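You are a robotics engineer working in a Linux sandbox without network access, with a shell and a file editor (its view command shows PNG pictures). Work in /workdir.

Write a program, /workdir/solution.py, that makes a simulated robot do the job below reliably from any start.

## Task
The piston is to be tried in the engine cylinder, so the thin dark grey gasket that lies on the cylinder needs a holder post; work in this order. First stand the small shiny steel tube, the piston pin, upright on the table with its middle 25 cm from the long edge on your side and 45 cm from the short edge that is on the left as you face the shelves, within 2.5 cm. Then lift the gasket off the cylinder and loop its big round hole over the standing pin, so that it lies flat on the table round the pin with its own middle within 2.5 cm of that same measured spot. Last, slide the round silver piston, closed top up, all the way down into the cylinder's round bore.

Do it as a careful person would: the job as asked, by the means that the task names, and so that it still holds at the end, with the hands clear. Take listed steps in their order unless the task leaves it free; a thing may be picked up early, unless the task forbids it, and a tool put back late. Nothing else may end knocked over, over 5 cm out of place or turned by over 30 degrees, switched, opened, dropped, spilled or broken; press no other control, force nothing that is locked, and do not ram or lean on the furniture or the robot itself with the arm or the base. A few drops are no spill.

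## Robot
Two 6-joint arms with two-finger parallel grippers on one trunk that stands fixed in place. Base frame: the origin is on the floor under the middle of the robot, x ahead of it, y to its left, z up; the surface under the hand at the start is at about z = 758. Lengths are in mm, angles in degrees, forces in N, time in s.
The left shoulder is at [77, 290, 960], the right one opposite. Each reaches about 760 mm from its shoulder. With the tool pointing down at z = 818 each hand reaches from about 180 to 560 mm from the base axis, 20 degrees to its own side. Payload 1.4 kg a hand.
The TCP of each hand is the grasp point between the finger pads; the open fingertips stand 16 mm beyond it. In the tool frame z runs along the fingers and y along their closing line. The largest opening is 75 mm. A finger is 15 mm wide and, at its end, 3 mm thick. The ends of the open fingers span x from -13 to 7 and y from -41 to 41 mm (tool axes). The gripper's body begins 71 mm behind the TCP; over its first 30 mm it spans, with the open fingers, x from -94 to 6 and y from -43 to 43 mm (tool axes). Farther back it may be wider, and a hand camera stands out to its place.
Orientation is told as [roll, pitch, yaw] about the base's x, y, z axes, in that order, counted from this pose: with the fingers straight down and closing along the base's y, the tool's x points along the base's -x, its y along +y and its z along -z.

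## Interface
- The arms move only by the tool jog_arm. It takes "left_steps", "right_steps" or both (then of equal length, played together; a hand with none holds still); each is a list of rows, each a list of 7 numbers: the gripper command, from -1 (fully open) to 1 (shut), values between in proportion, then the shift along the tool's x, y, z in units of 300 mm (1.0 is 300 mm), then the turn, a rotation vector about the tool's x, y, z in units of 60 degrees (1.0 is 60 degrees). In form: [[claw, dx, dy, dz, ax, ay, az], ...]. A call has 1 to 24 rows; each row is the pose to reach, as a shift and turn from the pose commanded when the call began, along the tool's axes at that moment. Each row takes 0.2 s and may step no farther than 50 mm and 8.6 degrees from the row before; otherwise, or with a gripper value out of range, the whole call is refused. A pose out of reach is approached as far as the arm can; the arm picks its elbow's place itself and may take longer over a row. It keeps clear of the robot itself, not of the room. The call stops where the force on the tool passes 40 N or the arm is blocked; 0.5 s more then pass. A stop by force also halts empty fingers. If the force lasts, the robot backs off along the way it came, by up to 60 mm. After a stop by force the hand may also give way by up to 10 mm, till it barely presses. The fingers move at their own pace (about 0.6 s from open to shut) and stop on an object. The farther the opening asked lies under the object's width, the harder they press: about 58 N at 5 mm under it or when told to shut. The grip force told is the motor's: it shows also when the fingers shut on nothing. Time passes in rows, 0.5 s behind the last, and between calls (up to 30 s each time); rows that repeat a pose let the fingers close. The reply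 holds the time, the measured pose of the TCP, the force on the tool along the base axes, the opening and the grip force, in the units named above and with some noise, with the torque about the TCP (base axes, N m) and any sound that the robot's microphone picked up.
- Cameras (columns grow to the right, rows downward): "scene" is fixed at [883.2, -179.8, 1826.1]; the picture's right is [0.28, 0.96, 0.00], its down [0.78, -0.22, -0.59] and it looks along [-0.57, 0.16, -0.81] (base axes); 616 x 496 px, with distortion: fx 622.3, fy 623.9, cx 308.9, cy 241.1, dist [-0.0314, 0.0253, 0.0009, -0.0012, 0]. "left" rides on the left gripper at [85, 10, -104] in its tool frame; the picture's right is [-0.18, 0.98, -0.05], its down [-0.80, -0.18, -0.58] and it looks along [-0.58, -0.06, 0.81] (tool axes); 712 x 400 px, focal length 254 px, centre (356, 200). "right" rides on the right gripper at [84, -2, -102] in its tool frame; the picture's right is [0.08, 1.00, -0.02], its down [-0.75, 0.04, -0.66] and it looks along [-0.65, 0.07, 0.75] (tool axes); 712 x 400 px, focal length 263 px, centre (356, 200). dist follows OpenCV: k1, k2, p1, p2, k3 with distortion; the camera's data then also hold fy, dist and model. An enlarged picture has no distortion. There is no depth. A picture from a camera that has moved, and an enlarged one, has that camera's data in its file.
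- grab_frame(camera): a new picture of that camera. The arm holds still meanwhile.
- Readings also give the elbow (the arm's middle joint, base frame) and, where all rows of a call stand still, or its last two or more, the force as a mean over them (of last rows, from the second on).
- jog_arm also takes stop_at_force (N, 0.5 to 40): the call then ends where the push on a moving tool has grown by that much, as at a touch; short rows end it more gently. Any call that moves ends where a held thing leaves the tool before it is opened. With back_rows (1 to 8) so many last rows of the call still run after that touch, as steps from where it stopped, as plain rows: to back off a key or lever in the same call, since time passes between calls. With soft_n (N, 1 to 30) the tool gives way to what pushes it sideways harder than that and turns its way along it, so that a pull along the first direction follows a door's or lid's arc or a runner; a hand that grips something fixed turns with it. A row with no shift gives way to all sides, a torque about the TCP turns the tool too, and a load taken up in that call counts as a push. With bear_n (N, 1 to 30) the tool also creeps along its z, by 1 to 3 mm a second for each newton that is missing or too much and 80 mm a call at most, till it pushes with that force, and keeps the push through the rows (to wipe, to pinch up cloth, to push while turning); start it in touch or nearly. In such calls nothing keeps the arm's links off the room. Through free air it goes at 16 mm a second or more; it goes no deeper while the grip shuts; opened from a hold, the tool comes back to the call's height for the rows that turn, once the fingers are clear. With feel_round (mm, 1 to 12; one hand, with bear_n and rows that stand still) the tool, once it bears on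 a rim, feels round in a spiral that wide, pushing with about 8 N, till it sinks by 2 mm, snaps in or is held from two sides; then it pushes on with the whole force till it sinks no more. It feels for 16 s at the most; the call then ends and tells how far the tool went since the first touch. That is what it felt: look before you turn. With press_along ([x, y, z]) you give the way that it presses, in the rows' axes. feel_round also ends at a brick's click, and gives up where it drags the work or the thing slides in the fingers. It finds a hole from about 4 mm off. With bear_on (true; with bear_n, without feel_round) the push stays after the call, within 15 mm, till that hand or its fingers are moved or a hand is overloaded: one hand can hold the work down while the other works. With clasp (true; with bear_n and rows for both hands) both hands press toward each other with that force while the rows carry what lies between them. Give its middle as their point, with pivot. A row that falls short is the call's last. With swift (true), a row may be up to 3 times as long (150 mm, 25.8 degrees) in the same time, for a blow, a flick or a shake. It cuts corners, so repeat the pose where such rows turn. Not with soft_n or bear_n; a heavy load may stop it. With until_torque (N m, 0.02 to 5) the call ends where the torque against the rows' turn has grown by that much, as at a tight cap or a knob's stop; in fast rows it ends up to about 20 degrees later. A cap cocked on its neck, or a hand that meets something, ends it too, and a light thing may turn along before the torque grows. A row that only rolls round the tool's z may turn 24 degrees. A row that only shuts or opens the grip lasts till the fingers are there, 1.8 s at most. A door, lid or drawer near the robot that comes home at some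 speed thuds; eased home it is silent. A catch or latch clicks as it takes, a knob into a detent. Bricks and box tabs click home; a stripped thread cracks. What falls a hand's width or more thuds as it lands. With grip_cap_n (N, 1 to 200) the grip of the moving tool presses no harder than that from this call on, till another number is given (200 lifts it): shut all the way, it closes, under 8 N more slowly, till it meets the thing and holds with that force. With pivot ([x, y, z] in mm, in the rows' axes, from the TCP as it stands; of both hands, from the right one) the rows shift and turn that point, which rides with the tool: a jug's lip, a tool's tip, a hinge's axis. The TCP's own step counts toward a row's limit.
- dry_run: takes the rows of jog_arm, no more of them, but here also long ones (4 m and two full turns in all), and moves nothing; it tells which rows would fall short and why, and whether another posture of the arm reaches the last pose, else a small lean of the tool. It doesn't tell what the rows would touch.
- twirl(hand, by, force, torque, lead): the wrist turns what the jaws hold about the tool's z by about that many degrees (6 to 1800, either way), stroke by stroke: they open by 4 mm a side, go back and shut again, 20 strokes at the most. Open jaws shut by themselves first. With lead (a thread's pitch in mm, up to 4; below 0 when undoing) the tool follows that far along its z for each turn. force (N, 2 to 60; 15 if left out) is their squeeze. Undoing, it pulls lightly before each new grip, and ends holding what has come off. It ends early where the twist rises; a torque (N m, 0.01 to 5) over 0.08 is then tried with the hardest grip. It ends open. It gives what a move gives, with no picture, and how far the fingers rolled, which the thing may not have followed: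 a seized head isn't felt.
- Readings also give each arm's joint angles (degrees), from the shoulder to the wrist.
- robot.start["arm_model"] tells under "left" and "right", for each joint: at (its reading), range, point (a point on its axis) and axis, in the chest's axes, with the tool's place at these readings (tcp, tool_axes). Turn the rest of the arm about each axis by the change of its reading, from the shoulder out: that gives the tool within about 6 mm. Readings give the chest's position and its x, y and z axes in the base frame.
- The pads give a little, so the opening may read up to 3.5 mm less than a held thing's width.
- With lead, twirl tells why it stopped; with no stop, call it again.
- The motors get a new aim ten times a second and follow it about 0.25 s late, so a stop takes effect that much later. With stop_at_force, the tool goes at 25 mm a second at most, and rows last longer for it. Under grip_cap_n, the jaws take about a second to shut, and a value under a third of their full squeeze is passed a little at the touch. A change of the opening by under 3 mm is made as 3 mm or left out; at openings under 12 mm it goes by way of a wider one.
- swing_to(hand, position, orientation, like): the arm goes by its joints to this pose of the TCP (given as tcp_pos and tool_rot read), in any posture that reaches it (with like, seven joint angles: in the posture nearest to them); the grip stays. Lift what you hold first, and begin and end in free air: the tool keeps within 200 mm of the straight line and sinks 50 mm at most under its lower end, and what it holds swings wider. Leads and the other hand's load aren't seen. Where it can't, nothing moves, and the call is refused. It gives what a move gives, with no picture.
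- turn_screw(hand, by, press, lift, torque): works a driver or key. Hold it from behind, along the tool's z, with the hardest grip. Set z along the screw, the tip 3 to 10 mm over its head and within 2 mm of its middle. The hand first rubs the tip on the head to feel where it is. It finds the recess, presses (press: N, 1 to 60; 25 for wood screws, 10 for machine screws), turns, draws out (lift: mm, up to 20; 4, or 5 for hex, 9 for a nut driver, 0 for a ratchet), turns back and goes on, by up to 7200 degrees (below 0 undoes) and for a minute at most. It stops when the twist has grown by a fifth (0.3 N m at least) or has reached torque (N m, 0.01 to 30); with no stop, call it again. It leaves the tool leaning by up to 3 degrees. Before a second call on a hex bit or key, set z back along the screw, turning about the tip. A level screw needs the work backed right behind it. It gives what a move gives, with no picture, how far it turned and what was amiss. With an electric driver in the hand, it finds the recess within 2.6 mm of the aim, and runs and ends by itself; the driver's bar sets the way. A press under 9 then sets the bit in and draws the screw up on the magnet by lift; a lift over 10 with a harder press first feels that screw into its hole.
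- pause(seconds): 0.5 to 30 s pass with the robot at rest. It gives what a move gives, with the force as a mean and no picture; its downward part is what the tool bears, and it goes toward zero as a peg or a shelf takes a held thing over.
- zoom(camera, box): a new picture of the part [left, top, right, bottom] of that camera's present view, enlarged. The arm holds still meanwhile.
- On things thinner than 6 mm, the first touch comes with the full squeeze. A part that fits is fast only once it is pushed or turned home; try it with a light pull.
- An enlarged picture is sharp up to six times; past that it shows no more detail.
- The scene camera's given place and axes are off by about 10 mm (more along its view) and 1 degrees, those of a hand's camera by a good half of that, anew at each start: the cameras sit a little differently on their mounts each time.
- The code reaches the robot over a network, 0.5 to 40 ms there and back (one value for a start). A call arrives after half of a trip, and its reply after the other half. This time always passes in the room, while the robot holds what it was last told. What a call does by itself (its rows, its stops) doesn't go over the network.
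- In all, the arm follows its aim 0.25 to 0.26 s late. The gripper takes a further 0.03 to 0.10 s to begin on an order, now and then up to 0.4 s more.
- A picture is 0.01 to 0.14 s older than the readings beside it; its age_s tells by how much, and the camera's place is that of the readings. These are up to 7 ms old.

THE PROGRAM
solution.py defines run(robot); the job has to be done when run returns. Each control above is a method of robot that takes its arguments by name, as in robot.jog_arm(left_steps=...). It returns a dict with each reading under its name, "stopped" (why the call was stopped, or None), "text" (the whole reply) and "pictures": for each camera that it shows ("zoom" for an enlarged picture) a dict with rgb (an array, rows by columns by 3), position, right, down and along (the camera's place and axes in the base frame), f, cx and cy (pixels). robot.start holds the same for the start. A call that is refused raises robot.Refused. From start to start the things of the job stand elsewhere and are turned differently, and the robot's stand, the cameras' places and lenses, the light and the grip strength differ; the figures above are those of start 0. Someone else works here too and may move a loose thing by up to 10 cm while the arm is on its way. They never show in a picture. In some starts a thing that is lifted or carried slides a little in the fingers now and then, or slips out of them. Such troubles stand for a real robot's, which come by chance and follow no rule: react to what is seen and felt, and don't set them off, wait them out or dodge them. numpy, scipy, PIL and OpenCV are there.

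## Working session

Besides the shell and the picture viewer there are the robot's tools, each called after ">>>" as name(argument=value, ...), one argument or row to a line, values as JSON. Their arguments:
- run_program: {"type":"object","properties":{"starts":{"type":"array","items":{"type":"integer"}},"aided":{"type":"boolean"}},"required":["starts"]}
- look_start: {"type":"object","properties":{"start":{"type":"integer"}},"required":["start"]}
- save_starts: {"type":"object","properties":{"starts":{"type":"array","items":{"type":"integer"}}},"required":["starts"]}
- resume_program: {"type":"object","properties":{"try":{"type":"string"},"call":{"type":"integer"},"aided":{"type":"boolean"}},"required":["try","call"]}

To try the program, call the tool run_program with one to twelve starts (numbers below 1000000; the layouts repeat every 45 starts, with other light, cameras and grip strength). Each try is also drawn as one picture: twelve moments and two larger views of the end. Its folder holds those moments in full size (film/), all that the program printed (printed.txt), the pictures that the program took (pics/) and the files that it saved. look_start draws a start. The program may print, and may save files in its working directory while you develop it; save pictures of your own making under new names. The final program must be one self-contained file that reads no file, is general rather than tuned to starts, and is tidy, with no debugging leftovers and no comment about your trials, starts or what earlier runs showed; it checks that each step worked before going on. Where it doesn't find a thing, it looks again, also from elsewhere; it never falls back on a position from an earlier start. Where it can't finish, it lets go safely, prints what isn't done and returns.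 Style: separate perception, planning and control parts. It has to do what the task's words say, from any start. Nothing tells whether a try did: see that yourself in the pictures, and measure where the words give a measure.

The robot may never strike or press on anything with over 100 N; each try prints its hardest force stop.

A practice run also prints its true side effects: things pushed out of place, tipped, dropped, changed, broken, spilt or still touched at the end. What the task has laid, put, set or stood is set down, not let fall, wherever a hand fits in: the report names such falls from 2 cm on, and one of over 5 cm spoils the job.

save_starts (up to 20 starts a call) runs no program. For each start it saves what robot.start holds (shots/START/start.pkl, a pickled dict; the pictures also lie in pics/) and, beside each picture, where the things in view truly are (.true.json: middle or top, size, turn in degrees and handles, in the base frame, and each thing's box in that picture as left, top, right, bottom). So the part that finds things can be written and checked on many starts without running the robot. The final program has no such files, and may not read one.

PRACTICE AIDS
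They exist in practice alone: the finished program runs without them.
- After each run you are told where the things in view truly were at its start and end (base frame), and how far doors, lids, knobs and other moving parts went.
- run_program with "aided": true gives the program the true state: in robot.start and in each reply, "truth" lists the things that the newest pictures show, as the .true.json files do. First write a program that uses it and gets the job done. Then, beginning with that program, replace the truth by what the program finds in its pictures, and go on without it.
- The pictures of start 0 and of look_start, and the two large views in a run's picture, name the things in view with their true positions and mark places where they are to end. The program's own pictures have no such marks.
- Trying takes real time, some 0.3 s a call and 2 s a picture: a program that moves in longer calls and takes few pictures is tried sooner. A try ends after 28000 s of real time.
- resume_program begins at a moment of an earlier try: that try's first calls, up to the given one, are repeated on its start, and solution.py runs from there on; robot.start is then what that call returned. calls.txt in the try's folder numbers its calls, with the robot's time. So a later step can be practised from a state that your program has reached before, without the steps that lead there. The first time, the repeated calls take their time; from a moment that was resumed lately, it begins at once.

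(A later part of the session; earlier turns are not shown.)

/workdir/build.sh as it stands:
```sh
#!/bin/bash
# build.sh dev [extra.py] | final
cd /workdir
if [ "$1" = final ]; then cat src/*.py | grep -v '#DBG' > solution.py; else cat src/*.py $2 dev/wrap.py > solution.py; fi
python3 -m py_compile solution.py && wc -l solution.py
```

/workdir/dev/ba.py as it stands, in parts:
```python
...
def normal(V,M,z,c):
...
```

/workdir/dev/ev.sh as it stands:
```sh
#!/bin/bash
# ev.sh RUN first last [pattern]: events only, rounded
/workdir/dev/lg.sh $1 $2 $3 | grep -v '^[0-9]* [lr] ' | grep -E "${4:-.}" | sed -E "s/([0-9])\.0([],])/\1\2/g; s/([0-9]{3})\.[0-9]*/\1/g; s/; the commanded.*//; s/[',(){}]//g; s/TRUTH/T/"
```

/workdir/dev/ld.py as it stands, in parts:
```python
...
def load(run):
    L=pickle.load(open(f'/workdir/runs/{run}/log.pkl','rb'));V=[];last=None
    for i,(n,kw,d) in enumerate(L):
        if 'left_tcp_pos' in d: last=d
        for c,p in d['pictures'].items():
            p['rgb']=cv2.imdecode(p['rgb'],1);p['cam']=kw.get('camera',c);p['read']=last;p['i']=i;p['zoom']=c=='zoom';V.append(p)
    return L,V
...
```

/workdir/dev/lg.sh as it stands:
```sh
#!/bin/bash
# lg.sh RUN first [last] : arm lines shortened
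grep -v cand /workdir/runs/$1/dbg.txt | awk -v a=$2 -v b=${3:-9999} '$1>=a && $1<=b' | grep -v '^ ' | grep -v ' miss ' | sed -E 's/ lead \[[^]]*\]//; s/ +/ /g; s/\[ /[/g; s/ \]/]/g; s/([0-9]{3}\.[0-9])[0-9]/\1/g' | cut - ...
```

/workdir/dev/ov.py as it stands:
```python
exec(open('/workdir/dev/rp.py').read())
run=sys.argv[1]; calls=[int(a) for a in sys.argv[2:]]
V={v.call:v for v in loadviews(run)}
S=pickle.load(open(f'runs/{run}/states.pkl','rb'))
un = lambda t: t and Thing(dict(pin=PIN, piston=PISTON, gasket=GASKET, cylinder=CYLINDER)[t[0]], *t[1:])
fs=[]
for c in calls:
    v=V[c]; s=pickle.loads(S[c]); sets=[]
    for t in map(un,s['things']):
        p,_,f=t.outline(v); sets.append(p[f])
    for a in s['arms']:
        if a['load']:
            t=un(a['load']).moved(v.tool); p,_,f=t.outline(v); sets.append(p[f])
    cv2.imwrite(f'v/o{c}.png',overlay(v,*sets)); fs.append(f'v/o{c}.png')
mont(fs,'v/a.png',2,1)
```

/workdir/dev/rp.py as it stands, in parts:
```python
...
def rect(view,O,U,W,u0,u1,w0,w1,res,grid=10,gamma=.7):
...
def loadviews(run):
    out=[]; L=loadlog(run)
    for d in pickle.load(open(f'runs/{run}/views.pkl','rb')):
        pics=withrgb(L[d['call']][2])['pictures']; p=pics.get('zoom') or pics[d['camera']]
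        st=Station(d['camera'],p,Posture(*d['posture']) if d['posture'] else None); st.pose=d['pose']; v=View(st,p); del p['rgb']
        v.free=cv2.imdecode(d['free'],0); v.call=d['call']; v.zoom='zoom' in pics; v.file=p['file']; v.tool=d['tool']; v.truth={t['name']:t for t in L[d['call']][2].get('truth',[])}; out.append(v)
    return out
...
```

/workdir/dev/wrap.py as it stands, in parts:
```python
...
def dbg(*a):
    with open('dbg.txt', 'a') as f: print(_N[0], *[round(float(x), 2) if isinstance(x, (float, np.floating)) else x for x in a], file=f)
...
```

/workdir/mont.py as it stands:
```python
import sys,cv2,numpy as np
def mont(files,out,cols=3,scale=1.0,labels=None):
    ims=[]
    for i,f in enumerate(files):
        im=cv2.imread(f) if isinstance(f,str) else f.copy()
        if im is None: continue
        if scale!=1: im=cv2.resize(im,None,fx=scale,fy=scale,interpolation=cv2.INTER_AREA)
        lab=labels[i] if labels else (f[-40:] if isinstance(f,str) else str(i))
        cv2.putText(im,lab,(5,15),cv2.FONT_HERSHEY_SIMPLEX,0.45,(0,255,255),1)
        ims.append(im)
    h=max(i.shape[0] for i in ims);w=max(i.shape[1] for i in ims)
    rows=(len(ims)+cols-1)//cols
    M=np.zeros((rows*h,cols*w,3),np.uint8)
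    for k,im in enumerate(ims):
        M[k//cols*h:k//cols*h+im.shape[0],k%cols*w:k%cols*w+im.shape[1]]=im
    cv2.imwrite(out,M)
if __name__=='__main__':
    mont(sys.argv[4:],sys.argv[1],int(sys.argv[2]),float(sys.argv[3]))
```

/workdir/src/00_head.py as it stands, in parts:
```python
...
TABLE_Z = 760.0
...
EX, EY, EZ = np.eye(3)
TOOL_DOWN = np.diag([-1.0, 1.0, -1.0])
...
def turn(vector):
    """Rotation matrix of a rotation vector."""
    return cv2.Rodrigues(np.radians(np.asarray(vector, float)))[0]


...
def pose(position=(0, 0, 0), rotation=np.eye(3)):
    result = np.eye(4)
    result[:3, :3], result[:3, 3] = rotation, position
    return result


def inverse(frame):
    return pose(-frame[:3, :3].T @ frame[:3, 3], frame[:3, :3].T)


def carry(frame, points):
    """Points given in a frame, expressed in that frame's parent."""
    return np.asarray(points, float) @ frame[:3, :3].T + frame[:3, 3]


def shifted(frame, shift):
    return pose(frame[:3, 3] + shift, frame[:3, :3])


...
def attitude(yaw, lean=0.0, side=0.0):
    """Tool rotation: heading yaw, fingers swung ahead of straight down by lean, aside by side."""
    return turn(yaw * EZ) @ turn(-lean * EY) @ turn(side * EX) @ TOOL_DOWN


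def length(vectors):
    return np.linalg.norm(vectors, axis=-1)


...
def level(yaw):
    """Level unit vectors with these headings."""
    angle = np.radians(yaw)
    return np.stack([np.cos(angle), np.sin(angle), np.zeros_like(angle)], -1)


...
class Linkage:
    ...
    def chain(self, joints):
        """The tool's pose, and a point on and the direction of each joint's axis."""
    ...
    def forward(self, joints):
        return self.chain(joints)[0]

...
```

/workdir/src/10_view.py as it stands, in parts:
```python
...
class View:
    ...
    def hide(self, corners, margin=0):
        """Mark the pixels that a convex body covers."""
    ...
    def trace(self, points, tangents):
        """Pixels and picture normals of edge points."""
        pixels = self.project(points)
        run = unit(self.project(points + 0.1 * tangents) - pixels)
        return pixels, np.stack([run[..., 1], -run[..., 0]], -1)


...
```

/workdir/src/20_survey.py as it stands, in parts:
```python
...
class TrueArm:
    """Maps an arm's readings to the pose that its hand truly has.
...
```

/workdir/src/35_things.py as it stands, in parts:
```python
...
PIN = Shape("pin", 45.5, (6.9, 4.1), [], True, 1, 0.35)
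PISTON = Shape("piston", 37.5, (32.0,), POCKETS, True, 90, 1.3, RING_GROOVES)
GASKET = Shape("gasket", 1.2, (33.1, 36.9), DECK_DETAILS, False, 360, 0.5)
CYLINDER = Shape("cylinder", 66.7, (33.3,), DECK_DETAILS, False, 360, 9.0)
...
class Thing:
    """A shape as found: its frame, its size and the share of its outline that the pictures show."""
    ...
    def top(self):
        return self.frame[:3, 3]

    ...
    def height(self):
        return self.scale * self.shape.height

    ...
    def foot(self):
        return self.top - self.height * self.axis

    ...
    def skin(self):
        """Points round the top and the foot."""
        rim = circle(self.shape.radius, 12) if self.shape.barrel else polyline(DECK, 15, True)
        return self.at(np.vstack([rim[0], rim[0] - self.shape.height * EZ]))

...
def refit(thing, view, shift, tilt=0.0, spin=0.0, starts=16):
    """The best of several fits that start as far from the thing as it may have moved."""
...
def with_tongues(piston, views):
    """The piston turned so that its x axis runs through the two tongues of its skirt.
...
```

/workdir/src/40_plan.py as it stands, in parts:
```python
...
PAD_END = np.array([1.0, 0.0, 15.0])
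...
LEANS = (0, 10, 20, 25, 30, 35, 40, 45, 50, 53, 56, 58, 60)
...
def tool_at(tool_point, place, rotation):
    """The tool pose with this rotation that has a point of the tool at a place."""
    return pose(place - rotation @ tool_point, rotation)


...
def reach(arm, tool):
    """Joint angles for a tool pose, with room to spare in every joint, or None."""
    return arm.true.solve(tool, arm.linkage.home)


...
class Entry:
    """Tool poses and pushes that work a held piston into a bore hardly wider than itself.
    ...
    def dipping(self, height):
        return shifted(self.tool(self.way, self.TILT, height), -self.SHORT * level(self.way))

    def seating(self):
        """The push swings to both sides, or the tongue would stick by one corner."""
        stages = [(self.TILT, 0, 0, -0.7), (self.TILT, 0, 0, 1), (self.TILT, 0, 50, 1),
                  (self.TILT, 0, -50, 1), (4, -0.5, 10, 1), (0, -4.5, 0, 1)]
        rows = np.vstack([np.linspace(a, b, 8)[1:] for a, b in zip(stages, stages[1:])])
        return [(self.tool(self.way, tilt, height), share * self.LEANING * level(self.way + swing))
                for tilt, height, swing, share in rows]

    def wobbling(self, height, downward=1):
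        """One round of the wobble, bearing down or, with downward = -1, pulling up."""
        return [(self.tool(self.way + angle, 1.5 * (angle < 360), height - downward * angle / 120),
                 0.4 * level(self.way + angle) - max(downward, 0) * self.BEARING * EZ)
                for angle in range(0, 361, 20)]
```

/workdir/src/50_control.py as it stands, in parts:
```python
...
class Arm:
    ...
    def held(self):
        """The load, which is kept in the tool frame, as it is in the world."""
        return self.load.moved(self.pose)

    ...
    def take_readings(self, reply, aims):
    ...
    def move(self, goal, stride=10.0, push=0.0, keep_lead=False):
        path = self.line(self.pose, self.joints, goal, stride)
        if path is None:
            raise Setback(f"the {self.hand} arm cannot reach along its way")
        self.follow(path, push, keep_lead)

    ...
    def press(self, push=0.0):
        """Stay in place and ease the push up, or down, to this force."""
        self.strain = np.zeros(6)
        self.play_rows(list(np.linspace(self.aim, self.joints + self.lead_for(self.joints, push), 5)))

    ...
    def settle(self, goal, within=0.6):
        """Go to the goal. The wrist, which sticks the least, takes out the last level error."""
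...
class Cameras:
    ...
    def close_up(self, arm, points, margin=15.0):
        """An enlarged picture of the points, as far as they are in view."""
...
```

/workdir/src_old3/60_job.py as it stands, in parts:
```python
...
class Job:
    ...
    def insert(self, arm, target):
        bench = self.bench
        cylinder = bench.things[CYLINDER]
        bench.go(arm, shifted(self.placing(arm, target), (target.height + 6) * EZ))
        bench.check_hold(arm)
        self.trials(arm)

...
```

```bash
cd /workdir && cat > dev/peg.py <<'E'
"""My own rough model of arm + piston + bore, for comparing entry strategies."""
import os; os.environ['OMP_NUM_THREADS']='1'; os.environ['OPENBLAS_NUM_THREADS']='1'
exec(open('/workdir/dev/rp.py').read())
import mujoco
START=pickle.load(open('shots/0/start.pkl','rb'))
def f3(v): return ' '.join(f'{x:.7f}' for x in np.ravel(v))
def quat(R): q=Rotation.from_matrix(R).as_quat(); return f3(q[[3,0,1,2]])
def wedge(r0,r1,a0,a1,z0,z1,n=2): return f3(np.array([r*level(a)+z*EZ for r in (r0,r1) for a in np.linspace(a0,a1,n if r==r1 else 2) for z in (z0,z1)])/1000)
class SimArm(Arm):
    def __init__(s,seed,**o):
        rng=s.rng=np.random.default_rng(seed); U=rng.uniform
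        class R: start=START
        super().__init__(R,'right'); s.true.errors[:]=0
        P=dict(mu=U(.25,.9),clear=U(.04,.2),pivot=U(.13,.4),mass=U(.35,.6),scale=U(1,1.12),N=int(rng.choice([24,32,48])),fr=U(.8,1.25),sub=int(rng.choice([2,5])),soft=U(.004,.008)); P.update(o); s.P=P
        k=P['scale']; R_=32*k; H=37.5*k; HC=66.7*k
        while 1:
            d=U(290,680); b=U(0,50); top=s.linkage.points[0]+d*level(b); top[2]=TABLE_Z+HC; sw=rng.choice([0,0,0,20,-20,40,-40])
            for lean in LEANS[int(rng.choice([0,0,2,4])):]:
                tool=tool_at(PAD_END,top+(11+H-14)*EZ,attitude(b+sw,lean)); q=reach(s,tool)
                if q is not None and q[2]>35 and reach(s,shifted(tool,-30*EZ)) is not None and reach(s,shifted(tool,15*EZ)) is not None: break
            else: continue
            break
        P.update(d=d,lean=lean,sw=sw); yaw=U(0,180); P['yaw']=yaw
        pis=pose(top+(11+H)*EZ,turn((b+sw+yaw)*EZ))
        tool,pts,axes=s.linkage.chain(q); s.q0=q
        x='';kp=[80,80,80,10,10,10];kd=[8,8,8,1.,1.,1.];arm_=[.1,.1,.1,.01,.01,.01]
        for i in range(6):
            x+=f'<body gravcomp="1"><inertial pos="{f3(pts[i]/1000)}" mass=".3" diaginertia="1e-3 1e-3 1e-3"/><joint name="j{i}" pos="{f3(pts[i]/1000)}" axis="{f3(axes[i])}" damping="{kd[i]}" armature="{arm_[i]}" frictionloss="{np.radians(s.FRICTION_LAG[i])*kp[i]*P["fr"]*U(.85,1.15)}" solimpfriction=".9999 .9999 .001" solreffriction=".004 1"/>'
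            if i in(0,4): x+=f'<joint name="b{i}" pos="{f3(pts[i]/1000)}" axis="{f3(axes[i])}" damping="{kd[i]/3}" armature="{arm_[i]/5}" range="{-TrueArm.PLAY[i]} {TrueArm.PLAY[i]}" solimplimit=".999 .999 .001" solreflimit=".004 1"/>'
        g=pis[:3,3]-8*EZ
        x+=f'<site name="tool" pos="{f3(tool[:3,3]/1000)}" quat="{quat(tool[:3,:3])}"/><body><inertial pos="{f3(g/1000)}" mass=".001" diaginertia="1e-5 1e-5 1e-5"/><joint name="piv" pos="{f3(g/1000)}" axis="{f3(tool[:3,1])}" frictionloss="{P["pivot"]}" armature=".002" damping=".05" solimpfriction=".9999 .9999 .001" solreffriction=".004 1"/>'
        x+=f'<joint pos="{f3(g/1000)}" axis="{f3(np.cross(tool[:3,1],EZ))}" stiffness="20" damping=".3" armature=".002"/>'
        x+=f'<body name="pis" pos="{f3(pis[:3,3]/1000)}" quat="{quat(pis[:3,:3])}"><inertial pos="0 0 -.015" mass="{.13*k**3*U(.8,1.2)}" diaginertia="5e-5 5e-5 5e-5"/>'
        A=''
        A+=f'<mesh name="body" vertex="{f3(np.array([R_*level(a)+z*EZ for a in np.arange(0,360,18/(P["sub"]-1)) for z in (0,-H+5.6*k)])/1000)}"/>'; x+='<geom class="p" mesh="body"/>'
        for i,a in enumerate(np.r_[-54:54:18,126:234:18]):
            A+=f'<mesh name="t{i}" vertex="{wedge(R_-3,R_,a,a+18,-H,-H+12,P["sub"])}"/>'; x+=f'<geom class="p" mesh="t{i}"/>'
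        x+='</body>'*8
        Rb=R_+P['clear']; a0=U(0,360)
        x+=f'<body name="cyl" pos="{f3(top/1000)}"><freejoint/><inertial pos="{f3((10*level(a0)-HC/2*EZ)/1000)}" mass="{P["mass"]}" diaginertia="7e-4 7e-4 1e-3"/><geom type="box" size=".066 .05 .005" pos="{f3((15*level(a0)-(HC-5)*EZ)/1000)}" euler="0 0 {a0}" contype="2" conaffinity="0" friction=".65"/>'
        for a in a0+np.arange(P['N'])*360/P['N']:
            x+=f'<geom type="box" size=".009 {(Rb+8)*np.tan(np.pi/P["N"])/1000} {HC/2000}" pos="{f3(((Rb+9)*level(a)-HC/2*EZ)/1000)}" euler="0 0 {a}" contype="0" conaffinity="1"/>'
        x+='</body>'
        s.m=mujoco.MjModel.from_xml_string(f'''<mujoco><option timestep=".002" cone="elliptic" impratio="10" integrator="implicitfast"/><default><geom friction="{P["mu"]}" solref="{P["soft"]} 1" solimp=".95 .99 .001"/><default class="p"><geom type="mesh" contype="1" conaffinity="0"/></default></default><asset>{A}</asset>
<worldbody><geom type="plane" size="2 2 .1" pos="0 0 {TABLE_Z/1000}" contype="0" conaffinity="2" friction=".65"/>{x}</worldbody><actuator>{''.join(f'<position joint="j{i}" kp="{kp[i]}"/>' for i in range(6))}</actuator></mujoco>''')
        s.d=mujoco.MjData(s.m); s.idx=[s.m.joint(f'j{i}').qposadr[0] for i in range(6)]; mujoco.mj_forward(s.m,s.d)
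        s.joints=s.aim=q; s.k=k; s.top0=top; s.H=H; s.calls=0; s.log=[]
        s.bias=np.r_[rng.normal(0,[.7,.7,o.get('ez',1.5)]),rng.normal(0,[.7,.7,2])]
        s.check_hold(); s.press(0.0)
    def body(s,n): b=s.d.body(n); return pose(b.xpos*1000,b.xmat.reshape(3,3))
    def check_hold(s):
        p=s.body('pis'); f=carry(p,-s.H*EZ); Rr=turn(s.bias[3:]+s.rng.normal(0,.2,3))@p[:3,:3]
        s.load=Thing(PISTON,inverse(s.pose)@tool_at(-s.H*EZ,f,Rr),s.k)
    def glance(s): return Thing(CYLINDER,pose(s.body('cyl')[:3,3]+s.bias[:3]+s.rng.normal(0,.3,3)),s.k)
    def rel(s):
        r=inverse(s.body('cyl'))@s.body('pis'); return carry(r,-s.H*EZ),np.degrees(r[:2,2])
    def moved(s): return length(s.body('cyl')[:3,3]-s.top0)
    def play_rows(s,aims,**o):
        for first in range(0,len(aims),24):
            batch=aims[first:first+24]; last=s.aim
            for a in batch:
                for t in (.25,.5,.75,1): s.d.ctrl[:]=np.radians(last+(a-last)*t-s.q0); mujoco.mj_step(s.m,s.d,25)
                last=a; s.log.append(np.r_[s.rel()[0],s.rel()[1],s.moved(),np.degrees(s.d.joint('piv').qpos)])
            mujoco.mj_step(s.m,s.d,150); s.calls+=1
            q=s.q0+np.degrees(s.d.qpos[s.idx]); t=s.linkage.forward(q)
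            s.take_readings({'right_tool_rot':Rotation.from_matrix(t[:3,:3]@TOOL_DOWN).as_euler('xyz',degrees=True),'right_tcp_pos':t[:3,3],'right_joint angles':np.insert(q,2,0),'right_width':64,'time':s.d.time,'right_ft_force':[0,0,0],'right_gripper_force':0,'stopped':None},batch)
def trial(a):
    name,seed,kw=a; arm=SimArm(seed)
    try: globals()[name](arm,**kw)
    except Setback as e: return dict(arm.P,seed=seed,z=99,moved=arm.moved(),piv=0,t=arm.d.time)
    return dict(arm.P,seed=seed,z=arm.rel()[0][2],moved=arm.moved(),piv=arm.log[-1][-1],t=arm.d.time)
def test(name,n=60,show=0,first=0,**kw):
    from multiprocessing import Pool
    t=time.time()
    with Pool(2) as p: R=p.map(trial,[(name,i,kw) for i in range(first,first+n)],1)
    z=np.array([r['z'] for r in R]); mv=np.array([r['moved'] for r in R])
    print(name,kw,f'entered {np.mean(z<-2.5):.2f} deep {np.mean(z<-10):.2f} unreach {np.mean(z==99):.2f} moved50/90 {np.median(mv):.1f} {np.percentile(mv,90):.1f} piv90 {np.percentile([abs(r["piv"]) for r in R],90):.1f} simt {np.mean([r["t"] for r in R]):.0f} ({time.time()-t:.0f}s)',flush=True)
    for r in [r for r in R if r['z']>-10][:show]: print('   ',' '.join(f'{k} {v:.3g}' for k,v in r.items() if k not in('scale','soft','fr','t','mass')))
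    return R
def old(arm):
    entry=Entry(arm,arm.glance()); height=lambda: arm.held.foot[2]-entry.mouth[2]
    arm.settle(entry.dipping(9), 1.0); arm.move(entry.dipping(0), 2.0)
    if abs(height()) > 1.5: arm.move(entry.dipping(0), 2.0, keep_lead=True)
    arm.trace(entry.seating()); heights = [np.inf, np.inf, height()]
    if heights[-1] < -1.6:
        while -17 < heights[-1] < heights[-3] - 1.5:
            arm.trace(entry.wobbling(heights[-1])); heights.append(height())
    arm.press(0.0)
E
cat > dev/t.py <<'E'
exec(open('/workdir/dev/peg.py').read())
test('old',40,8)
E
timeout 550 python3 dev/t.py
```

```text
old {} entered 0.88 deep 0.82 unreach 0.00 moved50/90 0.4 1.5 piv90 1.3 simt 23 (16s)
    mu 0.583 clear 0.192 pivot 0.169 N 48 sub 2 d 504 lean 30 sw -40 yaw 96.9 seed 1 z -0.592 moved 0.037 piv -0.00436
    mu 0.863 clear 0.122 pivot 0.394 N 24 sub 2 d 630 lean 40 sw 0 yaw 85.9 seed 4 z -5.28 moved 0.184 piv 0.00739
    mu 0.656 clear 0.184 pivot 0.339 N 24 sub 5 d 601 lean 40 sw 40 yaw 50.1 seed 7 z -2.87 moved 0.131 piv 0.000752
    mu 0.816 clear 0.0859 pivot 0.293 N 48 sub 5 d 300 lean 0 sw 40 yaw 11.7 seed 9 z -0.46 moved 0.0708 piv -0.00154
    mu 0.799 clear 0.0658 pivot 0.281 N 32 sub 2 d 577 lean 30 sw -20 yaw 109 seed 17 z 0.0454 moved 0.0741 piv 0.000244
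    mu 0.283 clear 0.121 pivot 0.27 N 48 sub 2 d 299 lean 30 sw 0 yaw 111 seed 29 z -0.128 moved 0.13 piv 0.95
    mu 0.354 clear 0.132 pivot 0.232 N 32 sub 5 d 614 lean 40 sw -20 yaw 97.7 seed 32 z -0.347 moved 0.0786 piv 0.000874
```

```bash
cd /workdir && grep -E "INSPECT cyl|IN BORE" runs/029_start{4,6,17,1,9}/dbg.txt | cut -c1-150; cat > dev/t.py <<'E'
exec(open('/workdir/dev/rp.py').read())
un = lambda t: t and Thing(dict(pin=PIN, piston=PISTON, gasket=GASKET, cylinder=CYLINDER)[t[0]], *t[1:])
ims=[]
for run,c in (('029_start4',135),('029_start4',193),('029_start1',247),('029_start17',210)):
    V=[v for v in loadviews(run) if v.zoom and v.call<=c][-1]
    S=pickle.load(open(f'runs/{run}/states.pkl','rb')); s=pickle.loads(S[V.call])
    t=[t for t in map(un,s['things']) if t.shape is CYLINDER][0]
    ims.append(rect(V,t.top,t.frame[:3,0],t.frame[:3,1],-44,44,-44,44,.15,0))
mont(ims,'v/a.png',2,1)
E
python3 dev/t.py
```

```text
runs/029_start4/dbg.txt:136 INSPECT cylinder [ 572.61 -160.79  833.14] [ 0.16  1.76 -0.27] -97.78 1.07 0.88 0.96
runs/029_start4/dbg.txt:193 IN BORE [-0.99 -0.85 -1.93] 1.64 0.73 0.62
runs/029_start6/dbg.txt:134 INSPECT cylinder [514.5  -68.11 826.57] [ 0.73  0.51 -0.07] -89.75 0.97 0.89 0.98
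runs/029_start6/dbg.txt:239 IN BORE [-0.22 -0.47 -2.58] 0.98 0.81 0.83
runs/029_start17/dbg.txt:132 INSPECT cylinder [ 591.33 -120.1   831.61] [ 1.13 -0.11  2.03] -90.26 1.06 0.87 0.98
runs/029_start17/dbg.txt:210 IN BORE [-1.57 -0.68 -0.84] 1.34 0.87 0.71
runs/029_start1/dbg.txt:128 INSPECT cylinder [420.51 -94.82 831.11] [-0.49  0.52  0.26] -88.8 1.04 0.86 0.97
runs/029_start1/dbg.txt:160 INSPECT cylinder [420.22 -94.79 833.23] [-0.29  0.03  2.12] -88.65 1.03 0.85 0.97
runs/029_start1/dbg.txt:247 IN BORE [ 1.28  0.97 28.94] 2.41 0.49 0.74
runs/029_start9/dbg.txt:158 INSPECT cylinder [443.44 -86.75 836.16] [-1.12 -1.05  3.71] -94.3 1.04 0.9 0.97
runs/029_start9/dbg.txt:280 INSPECT cylinder [443.8  -86.42 834.47] [-0.77  1.56 -2.28] -94.2 1.05 0.92 0.96
runs/029_start9/dbg.txt:385 INSPECT cylinder [443.07 -86.46 835.64] [-1.58  1.83  1.04] -94.14 1.05 0.9 0.98
runs/029_start9/dbg.txt:559 INSPECT cylinder [442.49 -87.15 837.31] [-1.92  1.48  1.86] -94.07 1.04 0.91 0.97
runs/029_start9/dbg.txt:609 IN BORE [ 0.14  0.47 -4.91] 0.86 0.81 0.76
```

View /workdir/v/a.png

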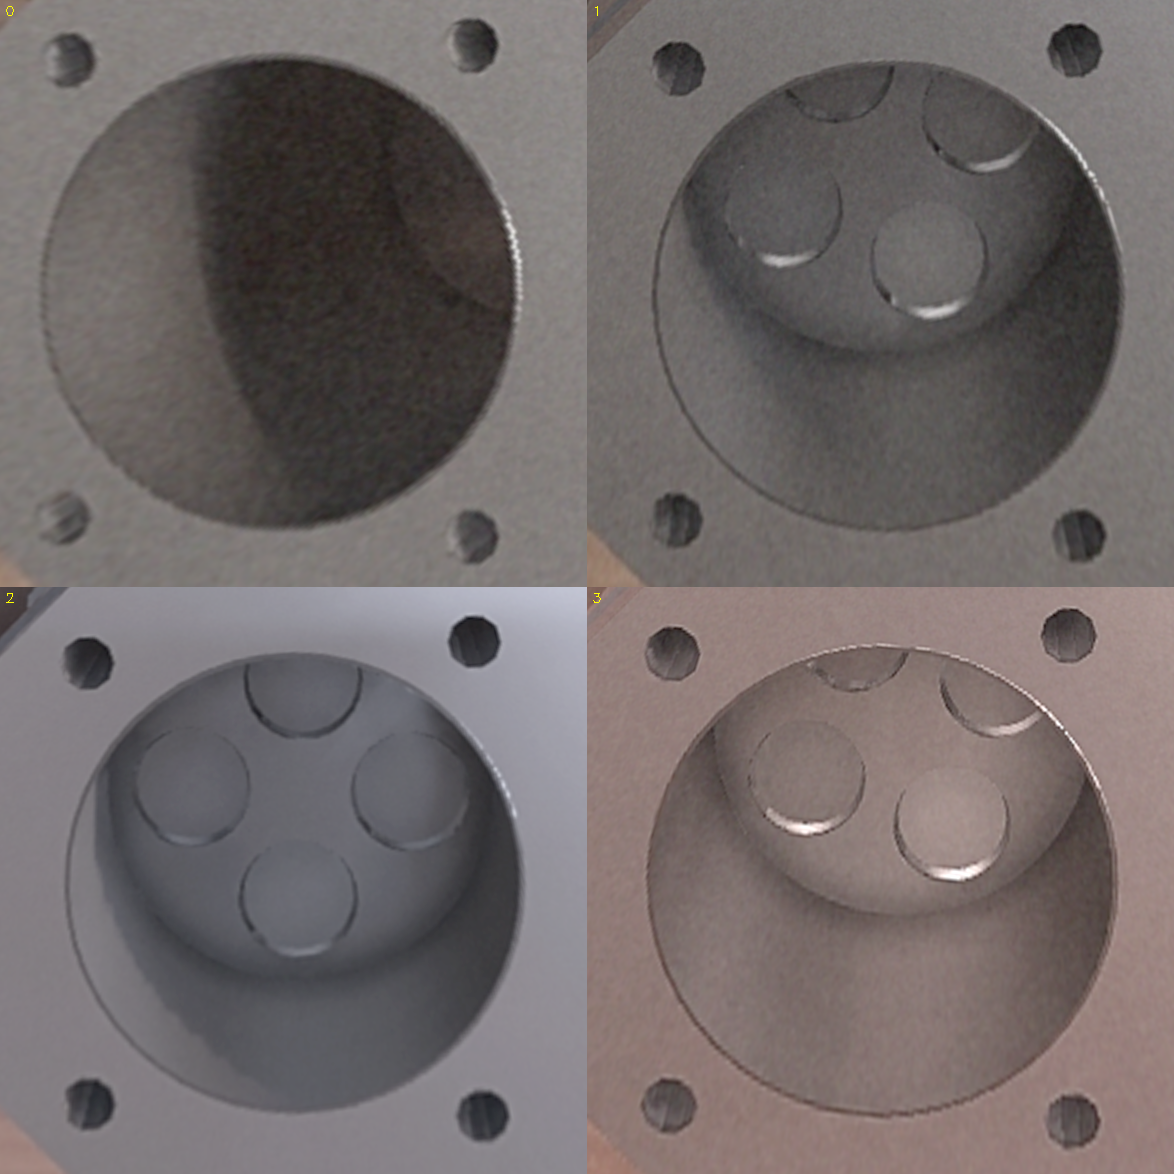

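```bash
cd /workdir && dev/lg.sh 029_start9 179 243 | grep -v HEIGHT | grep -v HOLD | sed -E 's/ w [0-9. ]*$//' | awk '$1<=208 || /GLANCE|tongue|TRUTH/'; python3 dev/ov.py 029_start9 192 193
```

```text
179 TRUTH {'piston': ([452.0, -87.0, 870.0], -58.0, 1)}
179 tongue 1 0.14 0.05 1.0
179 tongue 2 0.13 0.68 1.0
180 GLANCE cylinder [443.5 -86.51 835.6] [0.12 0.24 -0.51] -94.08 0.91
181 r 330.1 [448.2 -84.92 841.9] F [5.7 3.2 -1.2]
182 r 331.1 [449.1 -84.27 841.5] F [3.8 1.8 -0.9]
183 r 332.0 [446.4 -85.02 840.8] F [-1.7 -0.8 -3.]
184 r 332.9 [447.3 -84.75 841.1] F [0.3 -0.2 -2.]
185 r 334.4 [448.5 -84.2 835.8] F [1.3 0.2 -0.2]
186 r 339.9 [442.1 -86.18 836.9] F [-6. -5.3 -3.3]
187 r 343.0 [441.6 -86.7 834.2] F [-4. -3.5 -2.3]
188 r 344.5 [441.9 -87.07 834.2] F [-0.6 -0.6 -1.4]
189 r 349.3 [441.2 -87.71 841.4] F [-4.3 -1.3 -1.7]
190 r 350.6 [442.6 -86.43 846.7] F [-5.5 -2.8 -2.4]
191 r 351.7 [442.6 -86.43 846.7] F [-6.8 -3.9 -2.1]
192 TRUTH {'piston': ([450.0, -83.0, 867.0], -58.0, 0)}
192 tongue 0 0.14 0.04 1.0
192 tongue 1 0.13 0.77 1.0
193 GLANCE cylinder [444.3 -89. 836.0] [0.8 -2.49 0.43] -94.39 0.93
194 r 354.9 [446.7 -84.26 842.4] F [4. 3.2 -0.6]
195 r 356.0 [449.1 -86.19 844.7] F [3.4 2. -1.8]
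196 r 358.0 [447.2 -87.9 834.3] F [-4.3 -3. -1.3]
197 r 359.3 [451.1 -85.64 838.5] F [-4.5 -2.2 -1.9]
198 r 364.7 [442.4 -88.11 838.1] F [-5.1 -4.1 -1.6]
199 r 367.8 [434.4 -93.81 833.6] F [-5.8 -3.1 -2.3]
200 r 372.6 [438.6 -91.25 832.9] F [-5.2 -4.1 1.9]
201 r 377.3 [440.2 -90.38 833.0] F [-4.7 -3.4 1.7]
202 r 378.9 [440.8 -90.59 834.4] F [8. 4.9 0.5]
203 r 383.6 [440.7 -88.86 841.2] F [-5.8 -3.1 -2.9]
204 r 384.9 [443.5 -87.72 847.9] F [-5.9 -3.3 -2.1]
205 r 386.1 [443.6 -87.74 847.9] F [-6.8 -4.3 -2.3]
206 TRUTH {'piston': ([450.0, -85.0, 868.0], -58.0, 0)}
206 tongue 0 0.14 0.04 1.0
206 tongue 1 0.13 0.72 1.0
207 GLANCE cylinder [444.4 -89.12 835.8] [0.12 -0.12 -0.27] -94.38 0.96
208 r 389.5 [447.8 -84.47 842.7] F [4.5 4.4 -2.1]
218 TRUTH {'piston': ([452.0, -86.0, 867.0], -58.0, 0)}
218 tongue 0 0.15 0.02 1.0
218 tongue 1 0.13 0.68 1.0
219 GLANCE cylinder [444.3 -88.25 835.9] [-0.18 0.87 0.14] -94.28 0.93
235 TRUTH {'piston': ([452.0, -86.0, 870.0], -58.0, 1)}
235 tongue 0 0.14 0.06 1.0
235 tongue 1 0.12 0.7 1.0
236 GLANCE cylinder [444.5 -87.98 836.7] [0.27 0.27 0.79] -94.28 0.93
```

View /workdir/v/a.png

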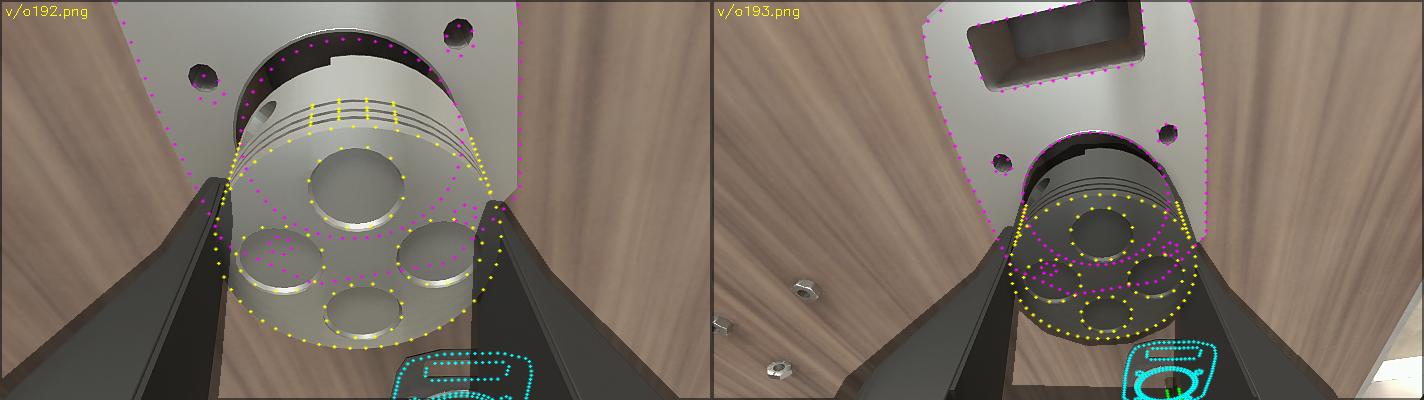

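```bash
cd /workdir && python3 - <<'E'
s=open('dev/peg.py').read()
s=s.replace("mu=U(.25,.9),clear=U(.04,.2)","mu=U(.35,1.1),clear=U(.03,.15)").replace("fr=U(.8,1.25)","fr=U(.75,1.4)").replace("[.7,.7,o.get('ez',1.5)]),rng.normal(0,[.7,.7,2])","[1.1,1.1,2.0]),rng.normal(0,[1,1,2.5])").replace("U(.85,1.15)","U(.75,1.25)").replace("soft=U(.004,.008)","soft=U(.004,.006)")
s+='''
def course(arm,entry,keys,n=6,period=8,phase=0):
    """keys: tilt,height,short,P,N,swing,twist,rock"""
    rows=np.vstack([np.linspace(a,b,m+1)[1:] for a,b,m in zip(keys,keys[1:],np.broadcast_to(n,len(keys)-1))]); out=[]
    for i,(tilt,h,short,P,N,sw,tw,rock) in enumerate(rows):
        w=np.sin(2*np.pi*(i+1)/period); w2=np.sin(2*np.pi*(i+1)/period+np.radians(phase))
        R=turn(rock*w2*level(entry.way))@turn(tilt*level(entry.way+90))@turn(tw*w*EZ)@entry.upright
        out.append((tool_at(entry.foot,entry.mouth+h*EZ-short*level(entry.way),R),P*level(entry.way+sw*w)-N*EZ))
    arm.trace(out)
def wob(arm,entry,h,amp,B,side,twist,steps=18):
    arm.trace([(tool_at(entry.foot,entry.mouth+(h-a/120)*EZ,turn(amp*(a<360)*level(entry.way+a+90))@turn(twist*np.sin(np.radians(2*a))*EZ)@entry.upright),side*level(entry.way+a)-B*EZ) for a in np.linspace(0,360,steps+1)])
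def bear(arm,T=9,S=5,N0=1.5,N1=1.,N2=1.5,P=2.,P2=None,sw=0,tw=0,rock=0,sw2=0,tw2=0,rock2=0,end=-1,n1=16,n2=16,period=8,phase=0,amp=1.5,B=4,side=.4,wt=0,rounds=8):
    entry=Entry(arm,arm.glance()); entry.TILT,entry.SHORT=T,S; height=lambda: arm.held.foot[2]-entry.mouth[2]; P2=P2 or P
    arm.settle(entry.dipping(9), 1.5); h=-19*np.sin(np.radians(T))
    course(arm,entry,[(T,9,S,0,0,0,0,0),(T,h,S,0,0,0,0,0),(T,h-1,S,0,N0,0,0,0)],(6,3))
    entry.mouth=entry.mouth+np.clip(height()-h,-4,4)*EZ
    course(arm,entry,[(T,h,S,0,N1,0,0,0),(T,h,0,P,N1,sw,tw,rock),(T,h,0,P,N1,sw,tw,rock),(T-2,h,0,P2,N2,sw2,tw2,rock2),(end,-1,0,P2,N2,sw2,tw2,rock2)],(4,n1,4,n2),period,phase)
    heights = [np.inf, np.inf, height()]
    while -17 < heights[-1] < heights[-3] - 1.5 and len(heights)<3+rounds:
        wob(arm,entry,heights[-1],amp,B,side,wt); heights.append(height())
    arm.press(0.0)
'''
open('dev/peg.py','w').write(s)
E
cat > dev/t.py <<'E'
exec(open('/workdir/dev/peg.py').read())
test('old',60)
for kw in [{},dict(sw=50),dict(tw=4),dict(tw=4,tw2=4),dict(rock=2),dict(rock=2,rock2=1),dict(tw=4,tw2=4,P=1.2),dict(tw=4,tw2=4,P=3),dict(tw=4,tw2=4,N1=.3,N2=1),dict(tw=4,tw2=4,T=6),dict(tw=4,tw2=4,T=13)]: test('bear',60,**kw)
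E
timeout 570 python3 dev/t.py
```

```text
old {} entered 0.78 deep 0.73 unreach 0.00 moved50/90 0.4 1.8 piv90 1.8 simt 24 (25s)
bear {} entered 0.80 deep 0.78 unreach 0.00 moved50/90 0.6 2.7 piv90 1.8 simt 25 (27s)
bear {'sw': 50} entered 0.87 deep 0.80 unreach 0.00 moved50/90 0.8 3.0 piv90 1.8 simt 25 (28s)
bear {'tw': 4} entered 0.88 deep 0.82 unreach 0.00 moved50/90 1.9 5.2 piv90 2.1 simt 25 (32s)
bear {'tw': 4, 'tw2': 4} entered 0.93 deep 0.83 unreach 0.02 moved50/90 3.9 7.2 piv90 2.5 simt 24 (30s)
bear {'rock': 2} entered 0.90 deep 0.90 unreach 0.00 moved50/90 0.9 3.0 piv90 1.8 simt 25 (29s)
bear {'rock': 2, 'rock2': 1} entered 0.90 deep 0.87 unreach 0.00 moved50/90 0.8 3.6 piv90 1.9 simt 25 (30s)
bear {'tw': 4, 'tw2': 4, 'P': 1.2} entered 0.95 deep 0.87 unreach 0.02 moved50/90 2.0 4.7 piv90 2.2 simt 24 (33s)
bear {'tw': 4, 'tw2': 4, 'P': 3} entered 0.93 deep 0.78 unreach 0.02 moved50/90 9.0 12.9 piv90 2.8 simt 26 (37s)
bear {'tw': 4, 'tw2': 4, 'N1': 0.3, 'N2': 1} entered 0.95 deep 0.87 unreach 0.02 moved50/90 3.6 7.3 piv90 2.1 simt 26 (33s)
bear {'tw': 4, 'tw2': 4, 'T': 6} entered 0.95 deep 0.88 unreach 0.02 moved50/90 4.6 7.9 piv90 2.5 simt 25 (32s)
bear {'tw': 4, 'tw2': 4, 'T': 13} entered 0.90 deep 0.80 unreach 0.02 moved50/90 4.0 7.0 piv90 2.4 simt 25 (35s)
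```

```bash
cd /workdir && cat > dev/exp1.txt <<'E'
cylinder = replace(bench.things[CYLINDER], scale=0.976 * arm.load.scale); entry = None
    def frame(): return np.c_[level(entry.way), level(entry.way + 90), EZ]
    def say(t): dbg('INSERT', t, (arm.held.foot - entry.mouth) @ frame(), (arm.held.axis @ frame())[:2] * 57.3)
    def height(): return arm.held.foot[2] - entry.mouth[2]
    def see():
        v = bench.cameras.close_up(arm, np.vstack([cylinder.skin[:30], arm.held.skin]), 3)
        p = refit(arm.held, v, (3, 3, 3), tilt=4, spin=4); v.hide(p.skin, 4)
        c = refit(cylinder, v, (3, 3, 3), tilt=2, spin=3)
        dbg('SEEN', (p.foot - c.top) @ frame(), (p.axis @ frame())[:2] * 57.3, (c.axis @ frame())[:2] * 57.3, (c.top - cylinder.top) @ frame(), p.support, c.support)
    def prepare():
        nonlocal cylinder, entry
        arm.settle(Entry(arm, cylinder).tool(0, 0, 11), 2.5)
        view = bench.check_hold(arm)
        arm.load = with_tongues(arm.held, [view]).moved(inverse(arm.pose))
        cylinder = bench.glance(arm, cylinder); entry = Entry(arm, cylinder)
    def course(keys,n=6,period=8,phase=0):
        rows=np.vstack([np.linspace(a,b,m+1)[1:] for a,b,m in zip(keys,keys[1:],np.broadcast_to(n,len(keys)-1))]); out=[]
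        for i,(tilt,h,short,P,N,sw,tw,rock) in enumerate(rows):
            w=np.sin(2*np.pi*(i+1)/period); w2=np.sin(2*np.pi*(i+1)/period+np.radians(phase))
            R=turn(rock*w2*level(entry.way))@turn(tilt*level(entry.way+90))@turn(tw*w*EZ)@entry.upright
            out.append((tool_at(entry.foot,entry.mouth+h*EZ-short*level(entry.way),R),P*level(entry.way+sw*w)-N*EZ))
        arm.trace(out); say(np.round(keys[-1], 1).tolist())
    def out():
        arm.press(0.0); say('rest')
        for _ in range(3):
            if height() < -2: arm.trace(entry.wobbling(height() + 1, -1))
        arm.move(entry.tool(0, 0, 11), 4.0)
    def bear(T=9,S=5,N0=1.5,N1=1.,N2=1.5,P=2.,sw=0,tw=0,rock=0,sw2=0,tw2=0,rock2=0,end=-1,n1=16,n2=16,period=8,phase=0,look=True):
        prepare(); entry.TILT,entry.SHORT=T,S
        arm.settle(entry.dipping(9), 1.5); h=-19*np.sin(np.radians(T))
        course([(T,9,S,0,0,0,0,0),(T,h,S,0,0,0,0,0),(T,h-1,S,0,N0,0,0,0)],(6,3)); look and see()
        entry.mouth=entry.mouth+np.clip(height()-h,-4,4)*EZ
        course([(T,h,S,0,N1,0,0,0),(T,h,0,P,N1,sw,tw,rock),(T,h,0,P,N1,sw,tw,rock)],(4,n1),period,phase); look and see()
        course([(T,h,0,P,N1,sw,tw,rock),(T-2,h,0,P,N2,sw2,tw2,rock2),(end,-1,0,P,N2,sw2,tw2,rock2)],(4,n2),period,phase); see()
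        out()
E
python3 dev/resume.py 029_start9 178 "$(cat dev/exp1.txt)
    bear(rock=2); bear(tw=4,tw2=4,P=1.2); bear(tw=4,tw2=4,P=2, T=6)"
```

```text
2007 solution.py
```

>>> resume_program(
  try="029_start9",
  call=178,
)

```text
start 9: the program ran to its end; ended at 404 s after 40 calls; force stops 0; side effects: piston is still touched; picture: runs/030_start9/film.png
truly, at the start (base frame, mm): wrist pin middle [518.0, 128.0, 784.0], turned -164.0 degrees; folding table top top [625.0, -284.0, 761.0], turned -94.0 degrees; steel head gasket middle [451.0, -101.0, 834.0], turned -94.0 degrees; piston middle [273.0, -184.0, 781.0], turned -97.0 degrees; cylinder bore top [452.0, -86.0, 761.0], turned -106.0 degrees; engine cylinder middle [451.0, -90.0, 797.0], turned -94.0 degrees; cylinder stud middle [624.0, 511.0, 764.0], turned -91.0 degrees; cylinder stud middle [626.0, 548.0, 764.0], turned -95.0 degrees; cylinder stud middle [631.0, 530.0, 764.0], turned -93.0 degrees; cylinder stud middle [634.0, 567.0, 764.0], turned -97.0 degrees
truly, at the end (base frame, mm): wrist pin middle [442.0, 192.0, 784.0], turned -161.0 degrees; folding table top top [625.0, -284.0, 761.0], turned -94.0 degrees; steel head gasket middle [445.0, 182.0, 761.0], turned -106.0 degrees; piston middle [452.0, -84.0, 865.0], turned -58.0 degrees; cylinder bore top [450.0, -87.0, 761.0], turned -103.0 degrees; engine cylinder middle [450.0, -90.0, 797.0], turned -91.0 degrees; head nut middle [710.0, -39.0, 765.0], turned -41.0 degrees; head nut middle [725.0, 103.0, 765.0], turned -76.0 degrees; steel rule middle [517.0, -414.0, 762.0], turned -137.0 degrees; parts cleaner can middle [655.0, -411.0, 851.0], turned -19.0 degrees; head nut middle [813.0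, -26.0, 765.0], turned -78.0 degrees; head nut middle [812.0, 38.0, 769.0], turned -37.0 degrees; roller weight pack middle [852.0, -136.0, 777.0]
truly, parts that move: small torque wrench setting grip turns from 0 (shut) to 270 (open) degrees: 0 at the start, 0 to 0 on the way, 0 at the end
```

```bash
cd /workdir && dev/ev.sh $(ls runs | tail -1) 0 999 'INSERT|SEEN|Error|SETB'
```

```text
5 INSERT [9 -4 5 0 1.5 0 0 0] [-5. -0.2 -3.52] [9.01 -0.02]
6 SEEN [-4.64 -1.06 -3.47] [9.04 -0.1] [-0.45 0.37] [-0.26 1. -0.37] 0.96 0.9
7 INSERT [9 -3 0 2 1 0 0 2] [1.97 0.6 -3.03] [8.63 -0.69]
8 SEEN [-0.22 0.94 -3.08] [8.76 -0.54] [-0.52 0.17] [1.88 -0.32 -0.61] 0.93 0.88
9 INSERT [-1 -1 0 2 1.5 0 0 0] [12.76 1.12 0.62] [-3.35 -0.3]
10 SEEN [11.62 0.98 0.76] [-3.11 -0.23] [-0.01 -0.45] [1.08 0.46 -0.87] 0.95 0.81
11 INSERT rest [12.48 1.65 0.06] [-3.52 -0.43]
19 INSERT [9 -4 5 0 1.5 0 0 0] [-4.75 -0.5 -4.94] [9.02 0.18]
20 SEEN [-4.55 -0.66 -3.5] [8.84 0.07] [-0.39 0.46] [-0.03 0.06 -1.66] 0.96 0.88
21 INSERT [9 -3 0 1.2 1 0 4 0] [0.82 -0.55 -3.35] [8.83 -0.27]
22 SEEN [-0.21 0.94 -3.55] [8.71 -0.36] [-0.35 -0.] [1.07 -1.59 -1.85] 0.92 0.91
23 INSERT [-1 -1 0 1.2 1.5 0 4 0] [1.99 -0.14 -3.4] [-1.39 0.14]
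24 SEEN [0.63 0.65 -4.19] [-1.46 0.11] [-0.28 -0.12] [1.03 -0.89 -0.96] 1.0 0.95
25 INSERT rest [0.39 -0.14 -3.27] [-1.06 0.15]
32 INSERT [6 -3 5 0 1.5 0 0 0] [-5.17 -1.23 -2.68] [6.26 0.16]
33 SEEN [-4.36 -1.22 -2.51] [6.11 0.02] [-0.42 0.43] [-0.65 0.1 -0.03] 0.94 0.92
34 INSERT [6 -2 0 2 1 0 4 0] [2.67 -0.48 -2.46] [5.66 -0.21]
35 SEEN [0.38 1.17 -2.41] [5.7 -0.35] [-0.7 0.07] [1.9 -1.32 -0.42] 0.97 0.87
36 INSERT [-1 -1 0 2 1.5 0 4 0] [4.67 -0.05 -4.] [-1.78 0.08]
37 SEEN [0.9 0.85 -4.49] [-1.84 0.01] [-0.38 -0.07] [3.46 -0.9 -0.1] 0.97 0.91
38 INSERT rest [3.42 0.22 -3.44] [-1.67 -0.02]
```

```bash
cd /workdir && cat > dev/t.py <<'E'
exec(open('/workdir/dev/peg.py').read())
b=dict(tw=4,tw2=4,P=1.2,T=7)
for kw in [{},dict(amp=2.5),dict(wt=4),dict(amp=2.5,wt=4),dict(amp=0,wt=4),dict(amp=2.5,B=7),dict(amp=2.5,B=2.5),dict(amp=3.5,B=4),dict(amp=2.5,P=.7),dict(amp=2.5,n2=32),dict(amp=2.5,period=4,tw=3,tw2=3),dict(amp=2.5,sw=40,sw2=30),dict(amp=2.5,sw=-40,sw2=-30),dict(amp=2.5,rock=1.5,rock2=1,phase=90)]: test('bear',60,**{**b,**kw})
E
timeout 570 python3 dev/t.py | cut -c1-200 | sed "s/'//g"
```

```text
bear {tw: 4, tw2: 4, P: 1.2, T: 7} entered 0.97 deep 0.92 unreach 0.02 moved50/90 2.1 5.3 piv90 2.1 simt 24 (32s)
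bear {tw: 4, tw2: 4, P: 1.2, T: 7, amp: 2.5} entered 0.97 deep 0.90 unreach 0.02 moved50/90 2.3 5.2 piv90 2.6 simt 26 (37s)
bear {tw: 4, tw2: 4, P: 1.2, T: 7, wt: 4} entered 0.95 deep 0.92 unreach 0.03 moved50/90 5.5 8.5 piv90 2.1 simt 23 (32s)
bear {tw: 4, tw2: 4, P: 1.2, T: 7, amp: 2.5, wt: 4} entered 0.92 deep 0.87 unreach 0.07 moved50/90 5.6 9.4 piv90 2.5 simt 25 (38s)
bear {tw: 4, tw2: 4, P: 1.2, T: 7, amp: 0, wt: 4} entered 0.97 deep 0.88 unreach 0.02 moved50/90 3.5 7.4 piv90 1.3 simt 27 (37s)
bear {tw: 4, tw2: 4, P: 1.2, T: 7, amp: 2.5, B: 7} entered 0.97 deep 0.92 unreach 0.02 moved50/90 2.3 5.6 piv90 2.4 simt 24 (31s)
bear {tw: 4, tw2: 4, P: 1.2, T: 7, amp: 2.5, B: 2.5} entered 0.97 deep 0.90 unreach 0.02 moved50/90 2.4 4.7 piv90 2.6 simt 29 (40s)
bear {tw: 4, tw2: 4, P: 1.2, T: 7, amp: 3.5, B: 4} entered 0.93 deep 0.85 unreach 0.05 moved50/90 3.0 5.6 piv90 2.9 simt 29 (42s)
bear {tw: 4, tw2: 4, P: 0.7, T: 7, amp: 2.5} entered 0.95 deep 0.90 unreach 0.02 moved50/90 1.9 3.5 piv90 2.5 simt 27 (38s)
bear {tw: 4, tw2: 4, P: 1.2, T: 7, amp: 2.5, n2: 32} entered 0.95 deep 0.87 unreach 0.02 moved50/90 3.9 6.9 piv90 2.8 simt 29 (42s)
bear {tw: 3, tw2: 3, P: 1.2, T: 7, amp: 2.5, period: 4} entered 0.95 deep 0.90 unreach 0.02 moved50/90 2.3 5.3 piv90 2.6 simt 26 (37s)
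bear {tw: 4, tw2: 4, P: 1.2, T: 7, amp: 2.5, sw: 40, sw2: 30} entered 0.97 deep 0.88 unreach 0.02 moved50/90 2.6 5.4 piv90 2.7 simt 26 (38s)
bear {tw: 4, tw2: 4, P: 1.2, T: 7, amp: 2.5, sw: -40, sw2: -30} entered 0.97 deep 0.90 unreach 0.02 moved50/90 2.0 4.5 piv90 2.6 simt 27 (39s)
bear {tw: 4, tw2: 4, P: 1.2, T: 7, amp: 2.5, rock: 1.5, rock2: 1, phase: 90} entered 0.93 deep 0.85 unreach 0.02 moved50/90 2.5 6.4 piv90 3.0 simt 27 (38s)
```

```bash
cd /workdir && cat > dev/exp2.txt <<'E'
rng = np.random.default_rng(1)
    def wob(h,amp,B,side,twist,steps=18):
        arm.trace([(tool_at(entry.foot,entry.mouth+(h-a/120)*EZ,turn(amp*(a<360)*level(entry.way+a+90))@turn(twist*np.sin(np.radians(2*a))*EZ)@entry.upright),side*level(entry.way+a)-B*EZ) for a in np.linspace(0,360,steps+1)])
    def attempt(T=7,S=5,N0=1.5,N1=1.,N2=1.5,P=1.2,P2=1.2,tw=4,end=-1,n1=16,n2=16,deep=False,flip=False,amp=1.5,wt=0,B=4):
        prepare(); entry.TILT,entry.SHORT=T,S
        if flip and reach(arm, entry.tool(entry.way+180,T,9)) is not None: entry.way+=180
        entry.mouth=entry.mouth+rng.normal(0,.7,3)
        arm.settle(entry.dipping(9), 1.5); h=-19*np.sin(np.radians(T))
        course([(T,9,S,0,0,0,0,0),(T,h,S,0,0,0,0,0),(T,h-1,S,0,N0,0,0,0)],(6,3))
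        entry.mouth=entry.mouth+np.clip(height()-h,-4,4)*EZ
        course([(T,h,S,0,N1,0,0,0),(T,h,0,P,N1,0,tw,0),(T,h,0,P,N1,0,tw,0)],(4,n1))
        course([(T,h,0,P,N1,0,tw,0),(T-2,h,0,P2,N2,0,tw,0),(end,-1,0,P2,N2,0,tw,0)],(4,n2)); see()
        hs=[np.inf,np.inf,height()]
        while deep and -17 < hs[-1] < hs[-3]-1.5: wob(hs[-1],amp,B,.4,wt); hs.append(height()); say('wob')
        if deep: see()
        else: out()
E
python3 dev/resume.py 029_start9 178 "$(cat dev/exp1.txt)
    $(cat dev/exp2.txt)
    for i in range(7): attempt(flip=i%2, deep=i==6)"
```

```text
2023 solution.py
```

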